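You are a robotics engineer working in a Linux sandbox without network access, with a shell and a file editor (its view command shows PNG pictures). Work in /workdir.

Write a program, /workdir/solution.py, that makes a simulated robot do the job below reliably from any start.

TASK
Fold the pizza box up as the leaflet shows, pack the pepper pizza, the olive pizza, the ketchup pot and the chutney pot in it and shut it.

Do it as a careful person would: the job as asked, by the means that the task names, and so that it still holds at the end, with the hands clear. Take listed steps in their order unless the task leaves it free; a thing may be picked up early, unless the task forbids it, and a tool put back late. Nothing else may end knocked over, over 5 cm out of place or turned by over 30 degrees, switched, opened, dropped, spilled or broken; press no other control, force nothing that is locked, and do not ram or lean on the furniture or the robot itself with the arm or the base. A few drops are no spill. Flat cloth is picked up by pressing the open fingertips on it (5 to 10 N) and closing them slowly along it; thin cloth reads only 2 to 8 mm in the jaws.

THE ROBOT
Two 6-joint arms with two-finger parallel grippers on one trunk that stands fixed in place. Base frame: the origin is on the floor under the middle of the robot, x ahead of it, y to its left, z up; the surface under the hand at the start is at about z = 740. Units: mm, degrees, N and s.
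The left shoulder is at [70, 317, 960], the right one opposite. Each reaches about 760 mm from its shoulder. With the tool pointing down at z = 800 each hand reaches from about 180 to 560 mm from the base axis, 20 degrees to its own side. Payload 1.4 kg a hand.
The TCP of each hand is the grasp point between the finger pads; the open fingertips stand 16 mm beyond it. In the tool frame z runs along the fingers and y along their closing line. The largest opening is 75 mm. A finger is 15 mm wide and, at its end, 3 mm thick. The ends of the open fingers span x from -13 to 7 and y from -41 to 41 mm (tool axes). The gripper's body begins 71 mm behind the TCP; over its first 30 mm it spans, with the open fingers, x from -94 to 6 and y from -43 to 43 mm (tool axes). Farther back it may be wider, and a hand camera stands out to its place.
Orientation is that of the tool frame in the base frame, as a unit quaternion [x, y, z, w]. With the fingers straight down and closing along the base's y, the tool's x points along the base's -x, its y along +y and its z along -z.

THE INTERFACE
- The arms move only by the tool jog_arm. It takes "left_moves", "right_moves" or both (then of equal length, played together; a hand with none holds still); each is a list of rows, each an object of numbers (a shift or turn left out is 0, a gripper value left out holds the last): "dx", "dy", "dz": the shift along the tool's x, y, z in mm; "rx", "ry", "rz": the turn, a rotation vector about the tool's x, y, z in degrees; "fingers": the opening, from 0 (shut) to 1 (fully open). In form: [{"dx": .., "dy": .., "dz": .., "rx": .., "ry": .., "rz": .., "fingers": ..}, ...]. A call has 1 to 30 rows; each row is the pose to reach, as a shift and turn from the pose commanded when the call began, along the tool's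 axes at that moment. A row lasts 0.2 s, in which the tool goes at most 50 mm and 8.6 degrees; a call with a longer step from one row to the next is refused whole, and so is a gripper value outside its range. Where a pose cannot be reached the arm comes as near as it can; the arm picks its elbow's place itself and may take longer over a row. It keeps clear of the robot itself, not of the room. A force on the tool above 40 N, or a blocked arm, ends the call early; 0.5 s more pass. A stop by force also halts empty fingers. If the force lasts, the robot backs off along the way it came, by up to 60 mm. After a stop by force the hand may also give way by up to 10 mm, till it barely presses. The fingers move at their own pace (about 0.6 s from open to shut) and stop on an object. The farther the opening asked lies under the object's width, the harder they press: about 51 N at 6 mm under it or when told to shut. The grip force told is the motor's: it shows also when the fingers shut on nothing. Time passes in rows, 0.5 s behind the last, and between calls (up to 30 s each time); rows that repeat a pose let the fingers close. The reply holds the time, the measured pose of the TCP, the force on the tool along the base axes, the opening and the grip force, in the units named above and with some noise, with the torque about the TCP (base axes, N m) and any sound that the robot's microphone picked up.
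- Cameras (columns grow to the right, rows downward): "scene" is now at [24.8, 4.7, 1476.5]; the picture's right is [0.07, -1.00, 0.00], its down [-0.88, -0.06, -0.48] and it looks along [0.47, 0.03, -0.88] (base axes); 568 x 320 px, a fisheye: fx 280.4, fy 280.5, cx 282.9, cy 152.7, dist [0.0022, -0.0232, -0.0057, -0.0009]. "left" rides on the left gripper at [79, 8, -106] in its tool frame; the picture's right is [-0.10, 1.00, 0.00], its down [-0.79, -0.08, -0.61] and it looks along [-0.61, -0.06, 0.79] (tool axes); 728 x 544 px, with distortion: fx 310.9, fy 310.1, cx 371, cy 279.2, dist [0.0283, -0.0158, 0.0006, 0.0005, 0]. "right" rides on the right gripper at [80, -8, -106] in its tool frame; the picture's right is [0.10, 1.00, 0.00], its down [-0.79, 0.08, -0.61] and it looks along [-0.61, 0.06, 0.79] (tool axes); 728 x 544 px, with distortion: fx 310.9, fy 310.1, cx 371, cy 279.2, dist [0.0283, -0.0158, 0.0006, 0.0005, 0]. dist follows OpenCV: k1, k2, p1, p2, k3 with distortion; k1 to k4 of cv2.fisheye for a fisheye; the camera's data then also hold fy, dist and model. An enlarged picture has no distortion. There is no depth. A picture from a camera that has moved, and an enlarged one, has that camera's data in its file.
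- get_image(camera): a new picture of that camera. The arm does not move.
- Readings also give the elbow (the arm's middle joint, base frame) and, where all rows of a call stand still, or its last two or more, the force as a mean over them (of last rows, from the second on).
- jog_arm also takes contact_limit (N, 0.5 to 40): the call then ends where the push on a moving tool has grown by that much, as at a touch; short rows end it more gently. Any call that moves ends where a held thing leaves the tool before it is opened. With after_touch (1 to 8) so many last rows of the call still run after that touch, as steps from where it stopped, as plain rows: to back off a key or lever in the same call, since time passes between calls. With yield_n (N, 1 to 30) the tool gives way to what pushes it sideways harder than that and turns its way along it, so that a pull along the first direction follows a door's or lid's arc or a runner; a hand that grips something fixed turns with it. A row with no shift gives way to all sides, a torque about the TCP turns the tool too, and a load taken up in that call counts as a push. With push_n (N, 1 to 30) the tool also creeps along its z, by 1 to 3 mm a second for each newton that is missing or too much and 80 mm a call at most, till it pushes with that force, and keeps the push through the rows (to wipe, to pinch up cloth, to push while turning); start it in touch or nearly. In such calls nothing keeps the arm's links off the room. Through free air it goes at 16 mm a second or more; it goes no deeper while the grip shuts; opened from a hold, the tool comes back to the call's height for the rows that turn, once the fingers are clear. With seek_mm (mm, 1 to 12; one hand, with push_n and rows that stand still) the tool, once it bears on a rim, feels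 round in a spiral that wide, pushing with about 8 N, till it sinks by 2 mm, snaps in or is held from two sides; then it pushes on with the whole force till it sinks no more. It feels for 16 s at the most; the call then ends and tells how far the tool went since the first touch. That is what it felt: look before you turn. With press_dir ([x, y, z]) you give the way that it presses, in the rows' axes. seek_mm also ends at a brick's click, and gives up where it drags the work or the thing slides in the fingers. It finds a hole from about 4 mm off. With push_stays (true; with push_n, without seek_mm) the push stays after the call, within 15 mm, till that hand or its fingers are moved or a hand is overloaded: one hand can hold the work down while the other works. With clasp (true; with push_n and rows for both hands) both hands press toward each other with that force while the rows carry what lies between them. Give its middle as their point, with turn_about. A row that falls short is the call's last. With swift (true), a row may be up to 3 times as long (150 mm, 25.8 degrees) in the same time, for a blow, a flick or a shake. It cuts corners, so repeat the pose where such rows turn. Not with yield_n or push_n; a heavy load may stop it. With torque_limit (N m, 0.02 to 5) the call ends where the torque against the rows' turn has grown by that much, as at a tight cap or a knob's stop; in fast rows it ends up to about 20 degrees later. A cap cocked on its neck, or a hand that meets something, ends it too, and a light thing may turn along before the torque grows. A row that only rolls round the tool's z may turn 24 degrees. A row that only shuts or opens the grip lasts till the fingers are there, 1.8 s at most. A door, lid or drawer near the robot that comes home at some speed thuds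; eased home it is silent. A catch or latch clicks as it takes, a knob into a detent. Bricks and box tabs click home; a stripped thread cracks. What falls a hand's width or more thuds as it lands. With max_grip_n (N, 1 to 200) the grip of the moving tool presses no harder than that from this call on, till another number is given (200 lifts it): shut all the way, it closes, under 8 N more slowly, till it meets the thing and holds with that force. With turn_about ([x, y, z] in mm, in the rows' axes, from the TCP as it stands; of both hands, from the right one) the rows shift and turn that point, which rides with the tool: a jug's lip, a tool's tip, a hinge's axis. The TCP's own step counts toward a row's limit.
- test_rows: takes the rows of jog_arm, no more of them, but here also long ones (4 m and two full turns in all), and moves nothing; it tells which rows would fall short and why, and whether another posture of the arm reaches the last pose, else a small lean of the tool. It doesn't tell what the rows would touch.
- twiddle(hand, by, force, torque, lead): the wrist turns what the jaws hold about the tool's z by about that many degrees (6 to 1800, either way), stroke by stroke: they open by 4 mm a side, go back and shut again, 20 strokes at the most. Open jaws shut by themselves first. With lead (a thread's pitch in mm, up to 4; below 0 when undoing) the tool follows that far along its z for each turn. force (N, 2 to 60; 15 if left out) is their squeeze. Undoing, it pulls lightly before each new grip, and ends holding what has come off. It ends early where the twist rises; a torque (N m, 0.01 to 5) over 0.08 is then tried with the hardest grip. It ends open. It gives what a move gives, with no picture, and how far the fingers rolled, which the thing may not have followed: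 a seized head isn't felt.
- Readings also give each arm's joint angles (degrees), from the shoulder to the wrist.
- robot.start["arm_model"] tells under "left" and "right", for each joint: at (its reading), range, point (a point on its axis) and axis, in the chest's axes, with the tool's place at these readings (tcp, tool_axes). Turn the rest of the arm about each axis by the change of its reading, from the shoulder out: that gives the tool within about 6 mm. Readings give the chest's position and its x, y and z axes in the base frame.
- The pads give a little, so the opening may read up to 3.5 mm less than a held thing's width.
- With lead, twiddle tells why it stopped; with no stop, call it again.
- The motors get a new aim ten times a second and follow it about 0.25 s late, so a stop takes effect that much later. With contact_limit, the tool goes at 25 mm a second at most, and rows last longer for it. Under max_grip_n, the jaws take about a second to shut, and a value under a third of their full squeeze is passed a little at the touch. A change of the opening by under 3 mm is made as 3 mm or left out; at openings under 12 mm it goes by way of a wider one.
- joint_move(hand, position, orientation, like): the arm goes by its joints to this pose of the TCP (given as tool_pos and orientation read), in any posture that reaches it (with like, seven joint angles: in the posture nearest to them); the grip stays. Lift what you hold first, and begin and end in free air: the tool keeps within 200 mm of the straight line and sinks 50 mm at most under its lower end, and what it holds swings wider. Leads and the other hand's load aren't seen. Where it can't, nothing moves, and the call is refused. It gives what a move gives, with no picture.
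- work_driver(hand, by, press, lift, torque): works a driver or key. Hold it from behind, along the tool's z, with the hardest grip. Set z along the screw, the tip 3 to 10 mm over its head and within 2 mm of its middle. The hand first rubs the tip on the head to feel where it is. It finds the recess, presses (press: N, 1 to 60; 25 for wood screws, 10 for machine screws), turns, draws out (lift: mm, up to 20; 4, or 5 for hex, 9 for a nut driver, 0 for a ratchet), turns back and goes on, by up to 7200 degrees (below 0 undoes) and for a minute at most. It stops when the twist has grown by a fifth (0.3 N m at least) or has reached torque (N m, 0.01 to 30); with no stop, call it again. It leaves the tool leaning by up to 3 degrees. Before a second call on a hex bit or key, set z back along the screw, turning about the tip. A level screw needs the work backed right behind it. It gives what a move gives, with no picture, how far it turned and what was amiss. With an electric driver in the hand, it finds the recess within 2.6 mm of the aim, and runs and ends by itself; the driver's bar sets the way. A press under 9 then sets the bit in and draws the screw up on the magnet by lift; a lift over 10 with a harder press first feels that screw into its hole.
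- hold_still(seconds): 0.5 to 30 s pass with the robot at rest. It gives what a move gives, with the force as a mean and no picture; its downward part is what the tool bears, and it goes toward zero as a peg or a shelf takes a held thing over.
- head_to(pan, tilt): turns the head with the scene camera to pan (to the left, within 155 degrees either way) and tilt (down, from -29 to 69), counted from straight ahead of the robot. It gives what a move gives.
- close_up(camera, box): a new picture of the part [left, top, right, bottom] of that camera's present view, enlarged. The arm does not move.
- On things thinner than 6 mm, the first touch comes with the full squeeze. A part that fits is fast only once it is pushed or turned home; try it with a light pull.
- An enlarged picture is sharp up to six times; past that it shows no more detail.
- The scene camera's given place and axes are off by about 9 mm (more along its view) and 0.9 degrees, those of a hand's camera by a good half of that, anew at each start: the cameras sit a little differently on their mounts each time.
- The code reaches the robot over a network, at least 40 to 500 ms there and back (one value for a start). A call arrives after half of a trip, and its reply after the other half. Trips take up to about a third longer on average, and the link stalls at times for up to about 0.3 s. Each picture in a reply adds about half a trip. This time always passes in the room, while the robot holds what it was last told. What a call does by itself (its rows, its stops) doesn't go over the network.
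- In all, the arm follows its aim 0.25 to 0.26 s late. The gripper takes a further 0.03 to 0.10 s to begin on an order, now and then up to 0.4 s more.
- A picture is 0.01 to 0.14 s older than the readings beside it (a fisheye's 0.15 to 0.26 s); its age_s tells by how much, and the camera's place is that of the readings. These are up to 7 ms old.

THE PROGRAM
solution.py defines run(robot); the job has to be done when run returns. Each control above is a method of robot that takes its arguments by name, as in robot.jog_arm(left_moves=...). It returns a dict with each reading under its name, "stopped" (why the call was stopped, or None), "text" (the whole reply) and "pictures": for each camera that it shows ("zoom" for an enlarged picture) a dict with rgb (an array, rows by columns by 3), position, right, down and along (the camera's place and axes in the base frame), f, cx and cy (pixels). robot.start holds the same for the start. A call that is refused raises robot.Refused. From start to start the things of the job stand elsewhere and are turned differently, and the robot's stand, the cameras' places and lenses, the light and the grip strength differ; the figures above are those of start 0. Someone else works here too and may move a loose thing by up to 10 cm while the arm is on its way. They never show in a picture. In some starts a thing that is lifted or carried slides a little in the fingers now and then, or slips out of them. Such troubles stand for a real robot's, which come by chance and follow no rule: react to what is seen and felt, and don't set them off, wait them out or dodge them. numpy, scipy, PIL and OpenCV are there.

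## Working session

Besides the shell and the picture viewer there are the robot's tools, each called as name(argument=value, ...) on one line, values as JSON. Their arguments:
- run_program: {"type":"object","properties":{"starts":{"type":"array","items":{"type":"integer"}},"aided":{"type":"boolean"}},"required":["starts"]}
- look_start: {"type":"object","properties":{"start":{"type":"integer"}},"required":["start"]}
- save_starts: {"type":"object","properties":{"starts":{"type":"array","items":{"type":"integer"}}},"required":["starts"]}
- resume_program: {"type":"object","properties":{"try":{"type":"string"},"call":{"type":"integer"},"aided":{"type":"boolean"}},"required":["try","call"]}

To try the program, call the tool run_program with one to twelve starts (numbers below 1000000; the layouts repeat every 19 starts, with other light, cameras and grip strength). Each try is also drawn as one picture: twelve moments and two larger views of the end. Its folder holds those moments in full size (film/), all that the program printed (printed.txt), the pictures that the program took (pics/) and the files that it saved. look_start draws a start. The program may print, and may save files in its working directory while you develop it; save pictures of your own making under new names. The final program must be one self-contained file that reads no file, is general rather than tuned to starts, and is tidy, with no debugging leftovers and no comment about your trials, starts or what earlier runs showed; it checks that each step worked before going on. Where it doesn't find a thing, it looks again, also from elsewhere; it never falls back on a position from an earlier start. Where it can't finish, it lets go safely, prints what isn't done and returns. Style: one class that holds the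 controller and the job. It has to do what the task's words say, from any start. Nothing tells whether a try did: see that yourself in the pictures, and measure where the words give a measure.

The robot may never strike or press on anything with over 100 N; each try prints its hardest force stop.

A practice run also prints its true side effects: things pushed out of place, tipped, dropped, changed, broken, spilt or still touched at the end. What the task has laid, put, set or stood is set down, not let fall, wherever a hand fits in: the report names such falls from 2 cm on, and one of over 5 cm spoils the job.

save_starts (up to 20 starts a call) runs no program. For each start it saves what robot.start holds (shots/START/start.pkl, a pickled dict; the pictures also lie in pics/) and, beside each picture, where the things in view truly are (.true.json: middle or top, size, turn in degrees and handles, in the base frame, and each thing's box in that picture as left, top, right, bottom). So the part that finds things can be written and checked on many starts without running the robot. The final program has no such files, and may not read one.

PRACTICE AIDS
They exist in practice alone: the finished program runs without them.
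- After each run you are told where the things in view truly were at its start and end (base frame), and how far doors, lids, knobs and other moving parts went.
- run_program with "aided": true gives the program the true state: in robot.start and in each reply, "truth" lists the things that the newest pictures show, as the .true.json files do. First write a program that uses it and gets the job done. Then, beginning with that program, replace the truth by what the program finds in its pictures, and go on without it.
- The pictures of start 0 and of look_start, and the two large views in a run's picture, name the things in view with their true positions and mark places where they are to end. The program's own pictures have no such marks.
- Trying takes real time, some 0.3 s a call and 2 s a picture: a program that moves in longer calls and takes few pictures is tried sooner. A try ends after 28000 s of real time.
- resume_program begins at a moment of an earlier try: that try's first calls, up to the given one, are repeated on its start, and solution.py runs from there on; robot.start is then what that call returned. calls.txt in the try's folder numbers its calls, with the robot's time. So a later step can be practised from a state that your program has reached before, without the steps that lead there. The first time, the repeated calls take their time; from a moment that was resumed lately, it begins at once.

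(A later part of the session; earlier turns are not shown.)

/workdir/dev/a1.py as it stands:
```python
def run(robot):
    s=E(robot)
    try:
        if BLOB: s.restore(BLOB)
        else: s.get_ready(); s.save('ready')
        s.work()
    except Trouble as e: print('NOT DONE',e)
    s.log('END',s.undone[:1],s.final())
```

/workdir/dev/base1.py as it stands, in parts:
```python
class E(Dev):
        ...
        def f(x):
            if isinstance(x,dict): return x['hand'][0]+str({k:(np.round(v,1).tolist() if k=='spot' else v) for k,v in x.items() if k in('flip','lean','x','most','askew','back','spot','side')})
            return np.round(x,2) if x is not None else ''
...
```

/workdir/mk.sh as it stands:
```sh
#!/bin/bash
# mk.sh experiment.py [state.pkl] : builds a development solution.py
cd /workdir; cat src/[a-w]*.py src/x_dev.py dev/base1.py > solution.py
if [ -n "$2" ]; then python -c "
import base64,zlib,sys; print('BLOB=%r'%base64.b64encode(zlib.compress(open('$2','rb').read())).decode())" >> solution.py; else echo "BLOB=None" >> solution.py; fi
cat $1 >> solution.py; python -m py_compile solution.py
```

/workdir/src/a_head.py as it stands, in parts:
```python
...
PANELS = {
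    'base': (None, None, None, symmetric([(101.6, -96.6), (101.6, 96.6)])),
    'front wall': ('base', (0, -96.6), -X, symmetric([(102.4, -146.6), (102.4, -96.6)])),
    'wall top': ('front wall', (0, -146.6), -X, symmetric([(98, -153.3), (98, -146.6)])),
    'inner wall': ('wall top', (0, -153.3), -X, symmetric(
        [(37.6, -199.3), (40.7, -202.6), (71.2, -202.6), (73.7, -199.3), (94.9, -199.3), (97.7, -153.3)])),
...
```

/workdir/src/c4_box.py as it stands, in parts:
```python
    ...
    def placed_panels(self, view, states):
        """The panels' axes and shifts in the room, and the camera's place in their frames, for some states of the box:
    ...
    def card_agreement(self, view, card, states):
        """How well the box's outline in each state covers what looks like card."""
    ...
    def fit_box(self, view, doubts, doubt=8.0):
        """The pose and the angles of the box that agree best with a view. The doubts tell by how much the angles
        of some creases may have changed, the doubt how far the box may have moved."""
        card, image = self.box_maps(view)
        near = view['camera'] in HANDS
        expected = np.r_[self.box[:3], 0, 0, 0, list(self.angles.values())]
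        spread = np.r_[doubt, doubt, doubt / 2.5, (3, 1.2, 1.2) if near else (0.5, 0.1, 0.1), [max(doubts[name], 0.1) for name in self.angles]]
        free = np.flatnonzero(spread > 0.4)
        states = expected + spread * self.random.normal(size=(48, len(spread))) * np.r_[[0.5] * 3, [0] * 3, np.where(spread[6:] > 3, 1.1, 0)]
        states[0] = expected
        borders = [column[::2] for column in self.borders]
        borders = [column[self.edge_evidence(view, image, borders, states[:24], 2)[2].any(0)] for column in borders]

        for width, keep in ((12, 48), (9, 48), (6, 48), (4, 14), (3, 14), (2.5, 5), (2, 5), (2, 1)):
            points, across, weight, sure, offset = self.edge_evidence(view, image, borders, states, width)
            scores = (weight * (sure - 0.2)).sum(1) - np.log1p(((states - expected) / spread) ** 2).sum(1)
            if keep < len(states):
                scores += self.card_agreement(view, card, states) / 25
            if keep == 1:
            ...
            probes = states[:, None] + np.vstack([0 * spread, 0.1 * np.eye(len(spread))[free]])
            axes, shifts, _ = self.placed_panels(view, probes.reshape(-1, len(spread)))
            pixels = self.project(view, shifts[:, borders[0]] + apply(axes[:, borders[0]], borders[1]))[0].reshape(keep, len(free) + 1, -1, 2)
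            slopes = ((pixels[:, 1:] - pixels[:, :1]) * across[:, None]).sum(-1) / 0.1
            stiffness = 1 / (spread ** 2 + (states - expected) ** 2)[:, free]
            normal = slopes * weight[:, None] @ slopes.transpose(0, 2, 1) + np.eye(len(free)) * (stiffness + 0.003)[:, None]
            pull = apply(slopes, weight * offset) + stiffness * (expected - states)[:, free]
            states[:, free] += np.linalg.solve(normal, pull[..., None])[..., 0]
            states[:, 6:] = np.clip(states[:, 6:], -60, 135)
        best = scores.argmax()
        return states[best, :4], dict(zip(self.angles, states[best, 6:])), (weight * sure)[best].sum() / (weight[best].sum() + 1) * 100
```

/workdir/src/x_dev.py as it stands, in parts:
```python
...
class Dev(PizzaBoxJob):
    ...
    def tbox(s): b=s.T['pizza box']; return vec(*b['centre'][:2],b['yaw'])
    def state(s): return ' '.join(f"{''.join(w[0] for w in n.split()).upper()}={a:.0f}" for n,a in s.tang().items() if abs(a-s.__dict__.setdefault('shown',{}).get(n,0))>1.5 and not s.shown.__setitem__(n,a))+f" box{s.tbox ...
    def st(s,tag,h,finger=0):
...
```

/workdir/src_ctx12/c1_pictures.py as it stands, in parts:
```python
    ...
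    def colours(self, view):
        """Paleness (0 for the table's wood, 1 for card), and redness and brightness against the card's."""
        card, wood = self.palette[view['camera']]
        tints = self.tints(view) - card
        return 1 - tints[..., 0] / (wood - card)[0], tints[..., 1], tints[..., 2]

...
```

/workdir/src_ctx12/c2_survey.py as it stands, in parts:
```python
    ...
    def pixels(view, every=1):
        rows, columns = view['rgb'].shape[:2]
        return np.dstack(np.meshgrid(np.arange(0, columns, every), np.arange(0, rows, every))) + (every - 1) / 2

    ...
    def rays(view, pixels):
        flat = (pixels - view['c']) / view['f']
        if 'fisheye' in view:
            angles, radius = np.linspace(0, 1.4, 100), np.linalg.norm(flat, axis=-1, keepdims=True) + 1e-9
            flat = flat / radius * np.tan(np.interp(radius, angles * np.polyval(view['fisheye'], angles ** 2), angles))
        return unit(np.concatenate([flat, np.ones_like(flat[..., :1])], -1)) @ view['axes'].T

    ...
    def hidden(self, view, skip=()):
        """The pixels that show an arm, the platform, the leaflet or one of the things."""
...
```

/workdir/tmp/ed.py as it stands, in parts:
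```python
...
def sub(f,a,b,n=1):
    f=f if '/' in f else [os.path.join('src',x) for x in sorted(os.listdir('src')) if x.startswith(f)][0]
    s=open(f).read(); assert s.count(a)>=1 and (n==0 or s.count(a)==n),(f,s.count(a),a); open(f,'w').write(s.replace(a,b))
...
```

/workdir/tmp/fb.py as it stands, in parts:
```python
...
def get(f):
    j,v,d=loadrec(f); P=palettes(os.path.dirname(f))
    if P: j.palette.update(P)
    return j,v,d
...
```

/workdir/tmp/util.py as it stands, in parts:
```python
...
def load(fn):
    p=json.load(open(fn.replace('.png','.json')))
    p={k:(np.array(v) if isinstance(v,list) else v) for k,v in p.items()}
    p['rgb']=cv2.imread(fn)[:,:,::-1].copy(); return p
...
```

```bash
cd /workdir; cat tmp/fb.py tmp/fp.py tmp/fm.py tmp/ed.py tmp/dbg.py tmp/g; df -h . | tail -1; du -sh runs; ls runs | tail -12
```

```text
"""offline check of fit_box on recorded views.  fb.py GLOB [filter]"""
import sys,glob,time
from dbg import *
def loadrec(f):
    d=pickle.load(open(f,'rb')); v=dict(d['view'],rgb=cv2.imdecode(d['png'],1))
    j=PizzaBoxJob.__new__(PizzaBoxJob); j.__dict__.update(BASE); j.__dict__.update(d['state']); j.random=np.random.default_rng(0)
    j.joints=lambda h:d['q'][h]
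    return j,v,d
_s=pickle.load(open('/workdir/shots/0/start.pkl','rb')); BASE=dict(PizzaBoxJob(Rb(_s)).__dict__)
def palettes(folder):
    p=folder+'/pal.pkl'
    if '065_' not in folder: return None
    if not os.path.exists(p):
        P={}
        for h in HANDS:
            got=[]
            for f in sorted(glob.glob(folder+'/rec_*.pkl')):
                j,v,d=loadrec(f)
                if v['camera']==h and d['kind']=='box': j.learn_palette(v); got.append(j.palette[h])
                if len(got)==3: break
            if got: P[h]=np.nanmedian(got,0)
        pickle.dump(P,open(p,'wb'))
    return pickle.load(open(p,'rb'))
def get(f):
    j,v,d=loadrec(f); P=palettes(os.path.dirname(f))
    if P: j.palette.update(P)
    return j,v,d
def draw(j,v,pose,ang,c,im):
    o,a=j.box_frame(np.array(pose,float))
    for n,(ax,sh) in j.panel_frames(ang).items():
        ol=np.array(PANELS[n][3]); P=o+(sh+np.c_[ol,[1.5]*len(ol)]@ax.T)@a.T
        cv2.polylines(im,[np.int32(np.clip(j.project(v,P)[0],-5e3,5e3)*8)],True,c,1,cv2.LINE_AA,3)
    return im
def one(f):
    j,v,d=get(f); t=time.process_time()
    if d['kind']!='box': return None
    q,B,sc=j.fit_box(v,j.doubts,d['doubt']); p=d['tbox'].copy(); p[2]=q[2]+(p[2]-q[2]+180)%360-180
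    return dict(f=f,cam=v['camera'],q=q,B=B,sc=sc,p=p,A={**j.angles,**d['tang']},prior=j.angles,pbox=j.box,doubts=j.doubts,fresh=d['fresh'],undone=d['undone'],t=time.process_time()-t)
def ab(n): return ''.join(w[0] for w in n.split()).upper()
def line(r):
    return f"{r['f'].split('/')[-2][2:].replace('_start','/')}:{r['f'][-7:-4]} {r['cam'][0]} {np.round(r['q']-np.r_[r['p'],0]).astype(int).tolist()} "+' '.join(f"{ab(n)}{r['prior'][n]:.0f}>{r['B'][n]:.0f}({r['A'][n]:.0f})" for n in r['B'] if r['doubts'][n]>3)+f" s{r['sc']:.0f}"
def bad(r): return (abs(r['q'][:3]-r['p'])>([12,12,4] if r['cam']!='scene' else [6,6,2.5])).any() or any(abs(r['B'][n]-r['A'][n])>(16 if 'ear' in n else 8) for n in r['B'] if r['doubts'][n]>3)
def rec(tag):
    run,rest=tag.split('/'); st,n=rest.split(':'); return glob.glob(f'/workdir/runs/{int(run):03d}_start{st}/rec_*_{int(n):03d}.pkl')[0]
def show(tags,cols=3,w=480,maps=False):
    ims=[]
    for t in tags:
        f=rec(t); j,v,d=get(f); r=one(f); im=v['rgb'][...,::-1].copy()
        if r: print(line(r)); draw(j,v,r['p'],r['A'],(0,200,0),im); draw(j,v,r['q'],r['B'],(0,0,255),im)
        cv2.putText(im,t,(4,20),0,.7,(0,255,255),2); ims.append(im)
    sheet(ims,cols,w=w)
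if __name__=='__main__':
    if sys.argv[1]=='show': show(sys.argv[4:],int(sys.argv[2]),int(sys.argv[3])); sys.exit()
    from multiprocessing import Pool
    fs=sorted(sum((glob.glob('/workdir/runs/'+g+'/rec_*.pkl') for g in sys.argv[1].split(',')),[]))
    for d in {os.path.dirname(f) for f in fs}: palettes(d)
    if len(sys.argv)>2: fs=eval(sys.argv[2])
    with Pool(2) as P: R=[r for r in P.map(one,fs,4) if r]
    pickle.dump(R,open('/workdir/tmp/fb.pkl','wb'))
    for c in('scene','hand'):
        S=[r for r in R if (r['cam']=='scene')==(c=='scene')]
        if S: print(c,len(S),'bad',sum(map(bad,S)),'median err',np.median([abs(r['q']-np.r_[r['p'],0]) for r in S],0),'t',round(np.mean([r['t'] for r in S]),1))
    open('/workdir/tmp/fb.txt','w').write(''.join(('BAD ' if bad(r) else 'ok  ')+line(r)+'\n' for r in R))
from fb import *
from multiprocessing import Pool
def test(f):
    j,v,d=get(f)
    n=d['undone'][9:]
    if d['kind']!='box' or n not in j.angles or n not in d['tang']: return []
    A=d['tang'][n]; out=[]
    if v['camera']!='scene': z=j.chain(v['camera'],d['q'][v['camera']])[0][2]-756
    else: z=-1
    for e in(22,-18):
        j.angles=dict(j.angles,**{n:max(A+e,0)}); q,B,sc=j.fit_box(v,dict(j.doubts,**{n:25})); out.append((f,z,A,B[n]-A,n))
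    return out
if __name__=='__main__':
    fs=sorted(sum((glob.glob('/workdir/runs/'+g+'/rec_*.pkl') for g in sys.argv[1].split(',')),[]))
    with Pool(2) as P: R=sum(P.map(test,fs,4),[])
    for nm,lo,hi in(('scene',-2,-.5),('low',0,45),('high',45,200)):
        for a,b in((-5,8),(8,22),(22,45),(45,78),(78,130)):
            e=np.array([r[3] for r in R if lo<r[1]<=hi and a<=r[2]<b])
            if len(e): print(nm,(a,b),len(e),'med',np.median(e).round(1),'>8:',(abs(e)>8).sum(),np.sort(e[abs(e)>8]).round().astype(int)[::max(1,(abs(e)>8).sum()//8)])
from fb import *
ims=[]
for t in sys.argv[1:]:
    j,v,d=get(rec(t)); card,im=j.box_maps(v); pale=j.colours(v)[0]
    ims+=[v['rgb'][...,::-1].copy(),cv2.cvtColor(np.uint8(np.clip(cv2.resize(card,None,fx=2,fy=2)+.5,0,1)*255),cv2.COLOR_GRAY2BGR)]
sheet(ims,4,w=380)
import os; os.chdir('/workdir')
def sub(f,a,b,n=1):
    f=f if '/' in f else [os.path.join('src',x) for x in sorted(os.listdir('src')) if x.startswith(f)][0]
    s=open(f).read(); assert s.count(a)>=1 and (n==0 or s.count(a)==n),(f,s.count(a),a); open(f,'w').write(s.replace(a,b))
def between(f,a,b,new):
    f=f if '/' in f else [os.path.join('src',x) for x in sorted(os.listdir('src')) if x.startswith(f)][0]
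    s=open(f).read(); i=s.index(a); j=s.index(b,i+1) if b else len(s); open(f,'w').write(s[:i]+new+s[j:])
import sys,pickle,numpy as np,cv2,os,io
sys.path.insert(0,'/workdir'); import solution as S
from util import sheet
from solution import *
class Rb:
    Refused=Exception
    def __init__(s,r): s.start=r
def loadstate(p,cls=None):
    d=pickle.load(open(p,'rb')); j=(cls or S.PizzaBoxJob)(Rb(d['reading'])); j.__dict__.update(d); j.note=j.log=lambda *a:print(*a); return j
def top(j,boxes=(),arms=(),k=.32):
    im=np.full((int(1150*k),int(1700*k),3),255,np.uint8)
    def px(P): P=np.asarray(P); return np.int32(np.stack([(850-P[...,1])*k,(1000-P[...,0])*k],-1))
    def line(P,c): cv2.polylines(im,[px(P)],True,c,1,cv2.LINE_AA)
    def rect(pose,h): o,a=j.box_frame(np.array(pose,float)); return o+np.c_[np.array(h)*[[1,1],[-1,1],[-1,-1],[1,-1]],[0]*4]@a.T
    line(rect(*j.table),(0,100,200)); line(rect((23,0,0),(144,395)),(0,0,0))
    for n,p in j.things.items(): line(rect(p,np.array(SIZES[n.split()[-1]][:2])/2),(0,150,0))
    for n,(o,yaw,lo,hi,lean) in j.obstacles.items(): line(o+np.array([[lo[0],lo[1],0],[hi[0],lo[1],0],[hi[0],hi[1],0],[lo[0],hi[1],0]])@about(2,yaw).T,(255,0,255))
    for b,c in zip([j.box,*boxes],[(255,0,0),(0,0,255),(0,150,150)]*9):
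        o,a=j.box_frame(np.array(b,float))
        for n,(ax,sh) in j.panel_frames(j.angles).items(): ol=np.array(PANELS[n][3]); line(o+(sh+np.c_[ol,[0]*len(ol)]@ax.T)@a.T,c)
    for h,q,w in arms:
        for m,r in zip(*j.arm_balls(h,q,w)): cv2.circle(im,tuple(px(m).tolist()),int(r*k),(90,90,90),1)
    return im
#!/bin/bash
# g RUN_startN from to [egrep pattern] : compact log between call numbers
awk -v a=$2 -v b=$3 '{n=substr($1,2)+0; if(n>=a&&n<=b) print}' /workdir/runs/$1/log.txt | grep -v -e '   B' -e '^\[[0-9 s]*\] KEY jog_arm stopped' -e 'stops so far' -e '] snap' -e '] SAVED' -e '   outer' | grep -E "${4:-.}" | sed -E 's/^\[([0-9]+) [0-9]+s\]/\1/; s/ tip / /; s/np.float64//g; s/array//g; s/; the commanded pose is now the measured one//; s/, approached as far as the arm can//; s/ lag \[[^]]*\]//; s/\[ +/[/g; s/ +/ /g; s/\. / /g; s/\.\]/]/g; s/ cpu [0-9]+//; s/stopped in row//; s/ \(1 is at the shoulder\)//' | cut -c1-${5:-170}
/dev/vda        252G  2.9G   79G   4% /
1.2G	runs
071_start7
071_start9
072_start10
072_start5
072_start7
072_start9
073_start10
074_start10
075_start10
076_start7
077_start7
078_start7
```

```bash
cd /workdir; ./mk.sh dev/a1.py; cd tmp; cat > fs.py <<'E'
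from fb import *
# paleness / brightness of card faces and of wood near the box, by the face's orientation
def stat(f):
    j,v,d=get(f)
    if d['kind']!='box': return []
    q,B,sc=j.fit_box(v,j.doubts,d['doubt'])
    if sc<65: return []
    pale,red,br=j.colours(v); st=np.r_[q,0,0,list(B.values())][None]
    axes,shifts,eyes=j.placed_panels(v,st); depth=np.full(pale.shape,1e9); lab=np.full(pale.shape,-1); rays=j.rays(v,j.pixels(v))
    for k,n in enumerate(PANELS):
        a,s=axes[0,k],shifts[0,k]; e=eyes[0,k]; r=rays@a; t=(1.5-e[2])/r[...,2]; P=e+t[...,None]*r
        m=np.zeros(pale.shape,np.uint8); ol=np.array(PANELS[n][3]); lo,hi=ol.min(0),ol.max(0)
        ok=(t>0)&(P[...,:2]>lo).all(-1)&(P[...,:2]<hi).all(-1)&(t<depth); depth[ok]=t[ok]; lab[ok]=k
    hid=j.hidden(v)|(br<-1.6); out=[]
    for k,n in enumerate(PANELS):
        m=cv2.erode(np.uint8((lab==k)&~hid),np.ones((13,13)))>0
        if m.sum()>150: out.append((v['camera']=='scene',axes[0,k][2,2]*np.sign(eyes[0,k,2]),eyes[0,k,2]>0,np.median(pale[m]),np.median(red[m]),np.median(br[m]),f[14:25]))
    m=(cv2.dilate(np.uint8(lab>=0),np.ones((41,41)))>0)&(cv2.dilate(np.uint8(lab>=0),np.ones((13,13)))==0)&~hid
    if m.sum()>150:
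        for sel in(br[m]<np.percentile(br[m],15),br[m]>np.percentile(br[m],50)): out.append((v['camera']=='scene',9,0,np.median(pale[m][sel]),np.median(red[m][sel]),np.median(br[m][sel]),f[14:25]))
    return out
if __name__=='__main__':
    from multiprocessing import Pool
    fs=sorted(sum((glob.glob('/workdir/runs/'+g+'/rec_*.pkl') for g in sys.argv[1].split(',')),[]))[::2]
    with Pool(2) as P: R=sum(P.map(stat,fs,4),[])
    for sc in(True,False):
        for nm,lo,hi in(('down',-1.1,-.3),('vert',-.3,.3),('slant',.3,.8),('up',.8,1.1),('wood',8,10)):
            for inner in(0,1):
                A=np.array([r[3:6] for r in R if r[0]==sc and lo<r[1]<=hi and r[2]==inner])
                if len(A): print('scene' if sc else 'hand',nm,inner,len(A),'pale',np.percentile(A[:,0],[3,25,50,75,97]).round(2),'red',np.percentile(A[:,1],[3,50,97]).round(2),'bright',np.percentile(A[:,2],[3,50,97]).round(2))
E
sed -i 's/^def stat/np.set_printoptions(precision=2)\ndef stat/' fs.py; timeout 560 python fs.py '07[12]_start*,066_start12,066_start3'
```

```text
scene vert 0 27 pale [0.85 0.93 0.99 0.99 1.03] red [-0.    0.    0.04] bright [-0.58 -0.39 -0.26]
scene vert 1 76 pale [0.9  0.94 0.94 0.96 1.26] red [-0.05  0.    0.02] bright [-0.48 -0.34 -0.23]
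scene slant 0 2 pale [0.98 0.99 1.   1.   1.01] red [-0. -0.  0.] bright [-0.35 -0.2  -0.05]
scene slant 1 14 pale [0.96 0.97 0.99 1.28 1.29] red [-0.05  0.    0.01] bright [-0.3  -0.23 -0.11]
scene up 0 3 pale [0.99 1.   1.02 1.14 1.25] red [-0.05 -0.    0.  ] bright [-0.05 -0.04 -0.01]
scene up 1 580 pale [0.98 1.   1.   1.03 1.16] red [-0.04 -0.    0.01] bright [-0.14 -0.01  0.06]
scene wood 0 174 pale [-0.2  -0.01  0.03  0.07  0.2 ] red [0.13 0.21 0.23] bright [-0.91 -0.52 -0.29]
hand vert 0 74 pale [0.75 0.86 0.93 0.98 1.09] red [-0.01  0.01  0.06] bright [-1.36 -0.48 -0.19]
hand vert 1 246 pale [0.87 0.94 0.96 0.99 1.06] red [-0.01  0.    0.02] bright [-1.23 -0.43 -0.15]
hand slant 0 2 pale [0.91 0.91 0.92 0.93 0.93] red [0.02 0.02 0.02] bright [-0.29 -0.26 -0.22]
hand slant 1 28 pale [0.93 0.98 0.99 1.01 1.02] red [-0.01  0.    0.01] bright [-1.02 -0.15  0.03]
hand up 0 6 pale [0.98 1.   1.   1.   1.02] red [-0.01  0.    0.  ] bright [-0.2  -0.09  0.02]
hand up 1 859 pale [0.95 1.   1.01 1.01 1.07] red [-0.01 -0.    0.01] bright [-1.24 -0.04  0.11]
hand wood 0 342 pale [-0.09  0.03  0.22  1.03  1.11] red [-0.01  0.17  0.24] bright [-1.49 -0.67 -0.24]
```

```bash
cd /workdir; ls runs/072_start5 | head -20; grep -rliE "someone|slid in|slipped|moved by" runs/*/*.txt 2>/dev/null | head
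```

```text
calls.txt
film
film.png
log.txt
pics
printed.txt
rec_0039_001.pkl
rec_0049_002.pkl
rec_0063_003.pkl
rec_0073_004.pkl
rec_0088_005.pkl
rec_0105_006.pkl
rec_0120_007.pkl
rec_0141_008.pkl
rec_0155_009.pkl
rec_0159_010.pkl
rec_0161_011.pkl
rec_0172_012.pkl
rec_0190_013.pkl
rec_0208_014.pkl
```

```bash
cd /workdir/tmp; cat > p1.py <<'E'
from ed import *
sub('c4',"""        states = expected + spread * self.random.normal(size=(48, len(spread))) * np.r_[[0.5] * 3, [0] * 3, np.where(spread[6:] > 3, 1.1, 0)]
        states[0] = expected
""","""        lowest = [-60 if name.endswith('ear') else -3 for name in self.angles]
        states = self.random.normal(size=(48 + int(doubt ** 2 / 4), len(spread))) * np.r_[[0.5] * 3, [0] * 3, np.where(spread[6:] > 3, 1.1, 0)]
        states = expected + spread * states
        states[:, 6:] = np.clip(states[:, 6:], lowest, 135)
        states = np.vstack([expected, states[np.argsort(-self.card_agreement(view, card, states))[:47]]])
""")
sub('c4',"np.clip(states[:, 6:], -60, 135)","np.clip(states[:, 6:], lowest, 135)")
sub('c4',"np.r_[doubt, doubt, doubt / 2.5,","np.r_[doubt, doubt, min(doubt / 2.5, 20),")
E
python p1.py; cd ..; ./mk.sh dev/a1.py; cd tmp; timeout 570 python fb.py '07[12]_start*,066_start12,066_start3'; python - <<'E'
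from fb import *
R=pickle.load(open('fb.pkl','rb'))
for c in(1,0):
    S=[r for r in R if (r['cam']=='scene')==c]
    for lo,hi in((0,30),(30,45),(45,55),(55,65),(65,75),(75,101)):
        T=[r for r in S if lo<=r['sc']<hi]
        print('scene' if c else 'hand',lo,hi,len(T),'bad',sum(map(bad,T)),'posebad',sum((abs(r['q'][:3]-r['p'])>[10,10,3.5]).any() for r in T))
E
```

```text
scene 147 bad 17 median err [0.68 0.85 0.29 0.02] t 0.6
hand 389 bad 11 median err [1.66 1.1  0.32 0.78] t 0.6
scene 0 30 1 bad 1 posebad 1
scene 30 45 0 bad 0 posebad 0
scene 45 55 4 bad 4 posebad 4
scene 55 65 1 bad 1 posebad 1
scene 65 75 0 bad 0 posebad 0
scene 75 101 141 bad 11 posebad 0
hand 0 30 1 bad 1 posebad 1
hand 30 45 0 bad 0 posebad 0
hand 45 55 0 bad 0 posebad 0
hand 55 65 9 bad 3 posebad 0
hand 65 75 49 bad 2 posebad 1
hand 75 101 330 bad 5 posebad 0
```

```bash
cd /workdir/tmp; grep BAD fb.txt | cut -c5-170
```

```text
6/12:025 l [-2, 4, -1, 1] WT51>52(71) IW36>26(8) s63
6/12:026 l [-2, 3, 0, 1] WT79>79(87) IW16>16(9) s62
6/12:027 s [1, 1, 0, 0] WT87>77(87) IW9>21(9) s87
6/12:031 s [1, 1, 0, 0] FW12>51(51) WT76>80(88) IW9>19(7) s88
6/12:095 s [-3, -47, 2, 0]  s46
6/12:107 s [0, -18, 1, 0]  s57
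6/12:111 s [-1, -23, -2, 0] BW88>70(57) L90>19(39) F85>61(64) s49
6/12:115 s [-1, -38, 0, 0] BW88>82(30) L90>26(72) F85>86(64) s49
6/12:119 s [0, -40, 0, 0]  s51
6/12:123 s [-40, -277, -125, 0] BW88>88(27) L90>99(98) F85>103(108) s8
6/3:026 l [-4, 2, 0, 0] WT55>58(79) IW34>28(8) s58
6/3:027 s [-1, -1, 0, 0] WT79>70(79) IW8>17(8) s85
6/3:031 s [-1, -2, -1, 0] FW12>48(50) WT71>115(69) IW8>71(6) s83
6/3:033 l [13, 37, 2, -3] WT82>85(127) IW17>-0(10) s26
6/3:034 s [-2, -1, 0, 0] WT127>129(91) IW10>55(8) s83
1/2:019 r [7, -3, -1, -2] LS62>54(32) LFE1>1(1) LBE0>-4(0) s71
1/7:004 r [-5, 0, 0, 0] RS56>48(31) RFE0>-2(0) RBE0>0(0) s67
2/5:009 r [-3, 0, 0, -1] RS102>95(96) RFE-1>-29(-43) RBE-1>-1(-43) s84
2/5:017 r [0, 1, 0, 0] LS102>95(95) LFE-12>-12(-41) LBE-12>-41(-41) s83
2/5:029 l [-1, -1, -1, 0] FW30>34(31) WT1>4(12) IW1>4(1) s83
2/5:030 s [2, -1, 0, 0] FW50>88(90) WT80>124(79) IW30>57(100) s85
2/5:033 s [2, 0, 0, 0] FW50>89(90) WT80>104(79) IW30>75(100) s84
2/5:036 s [2, -1, 0, 0] FW50>88(90) WT80>127(79) IW30>60(100) s81
2/7:021 r [1, -3, 0, -2] LS23>31(18) LFE0>-3(0) LBE0>-1(0) s81
2/7:034 r [1, 0, -1, 0] LS102>93(92) LFE-14>-14(-31) LBE-14>-31(-31) s76
2/7:053 s [0, 2, 0, 0] FW50>50(52) WT80>74(43) IW30>35(65) s86
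2/7:056 s [0, 2, 0, 0] FW50>50(52) WT80>74(43) IW30>35(66) s86
2/7:059 s [1, 1, -1, 0] FW50>50(52) WT80>75(43) IW30>35(66) s86
```

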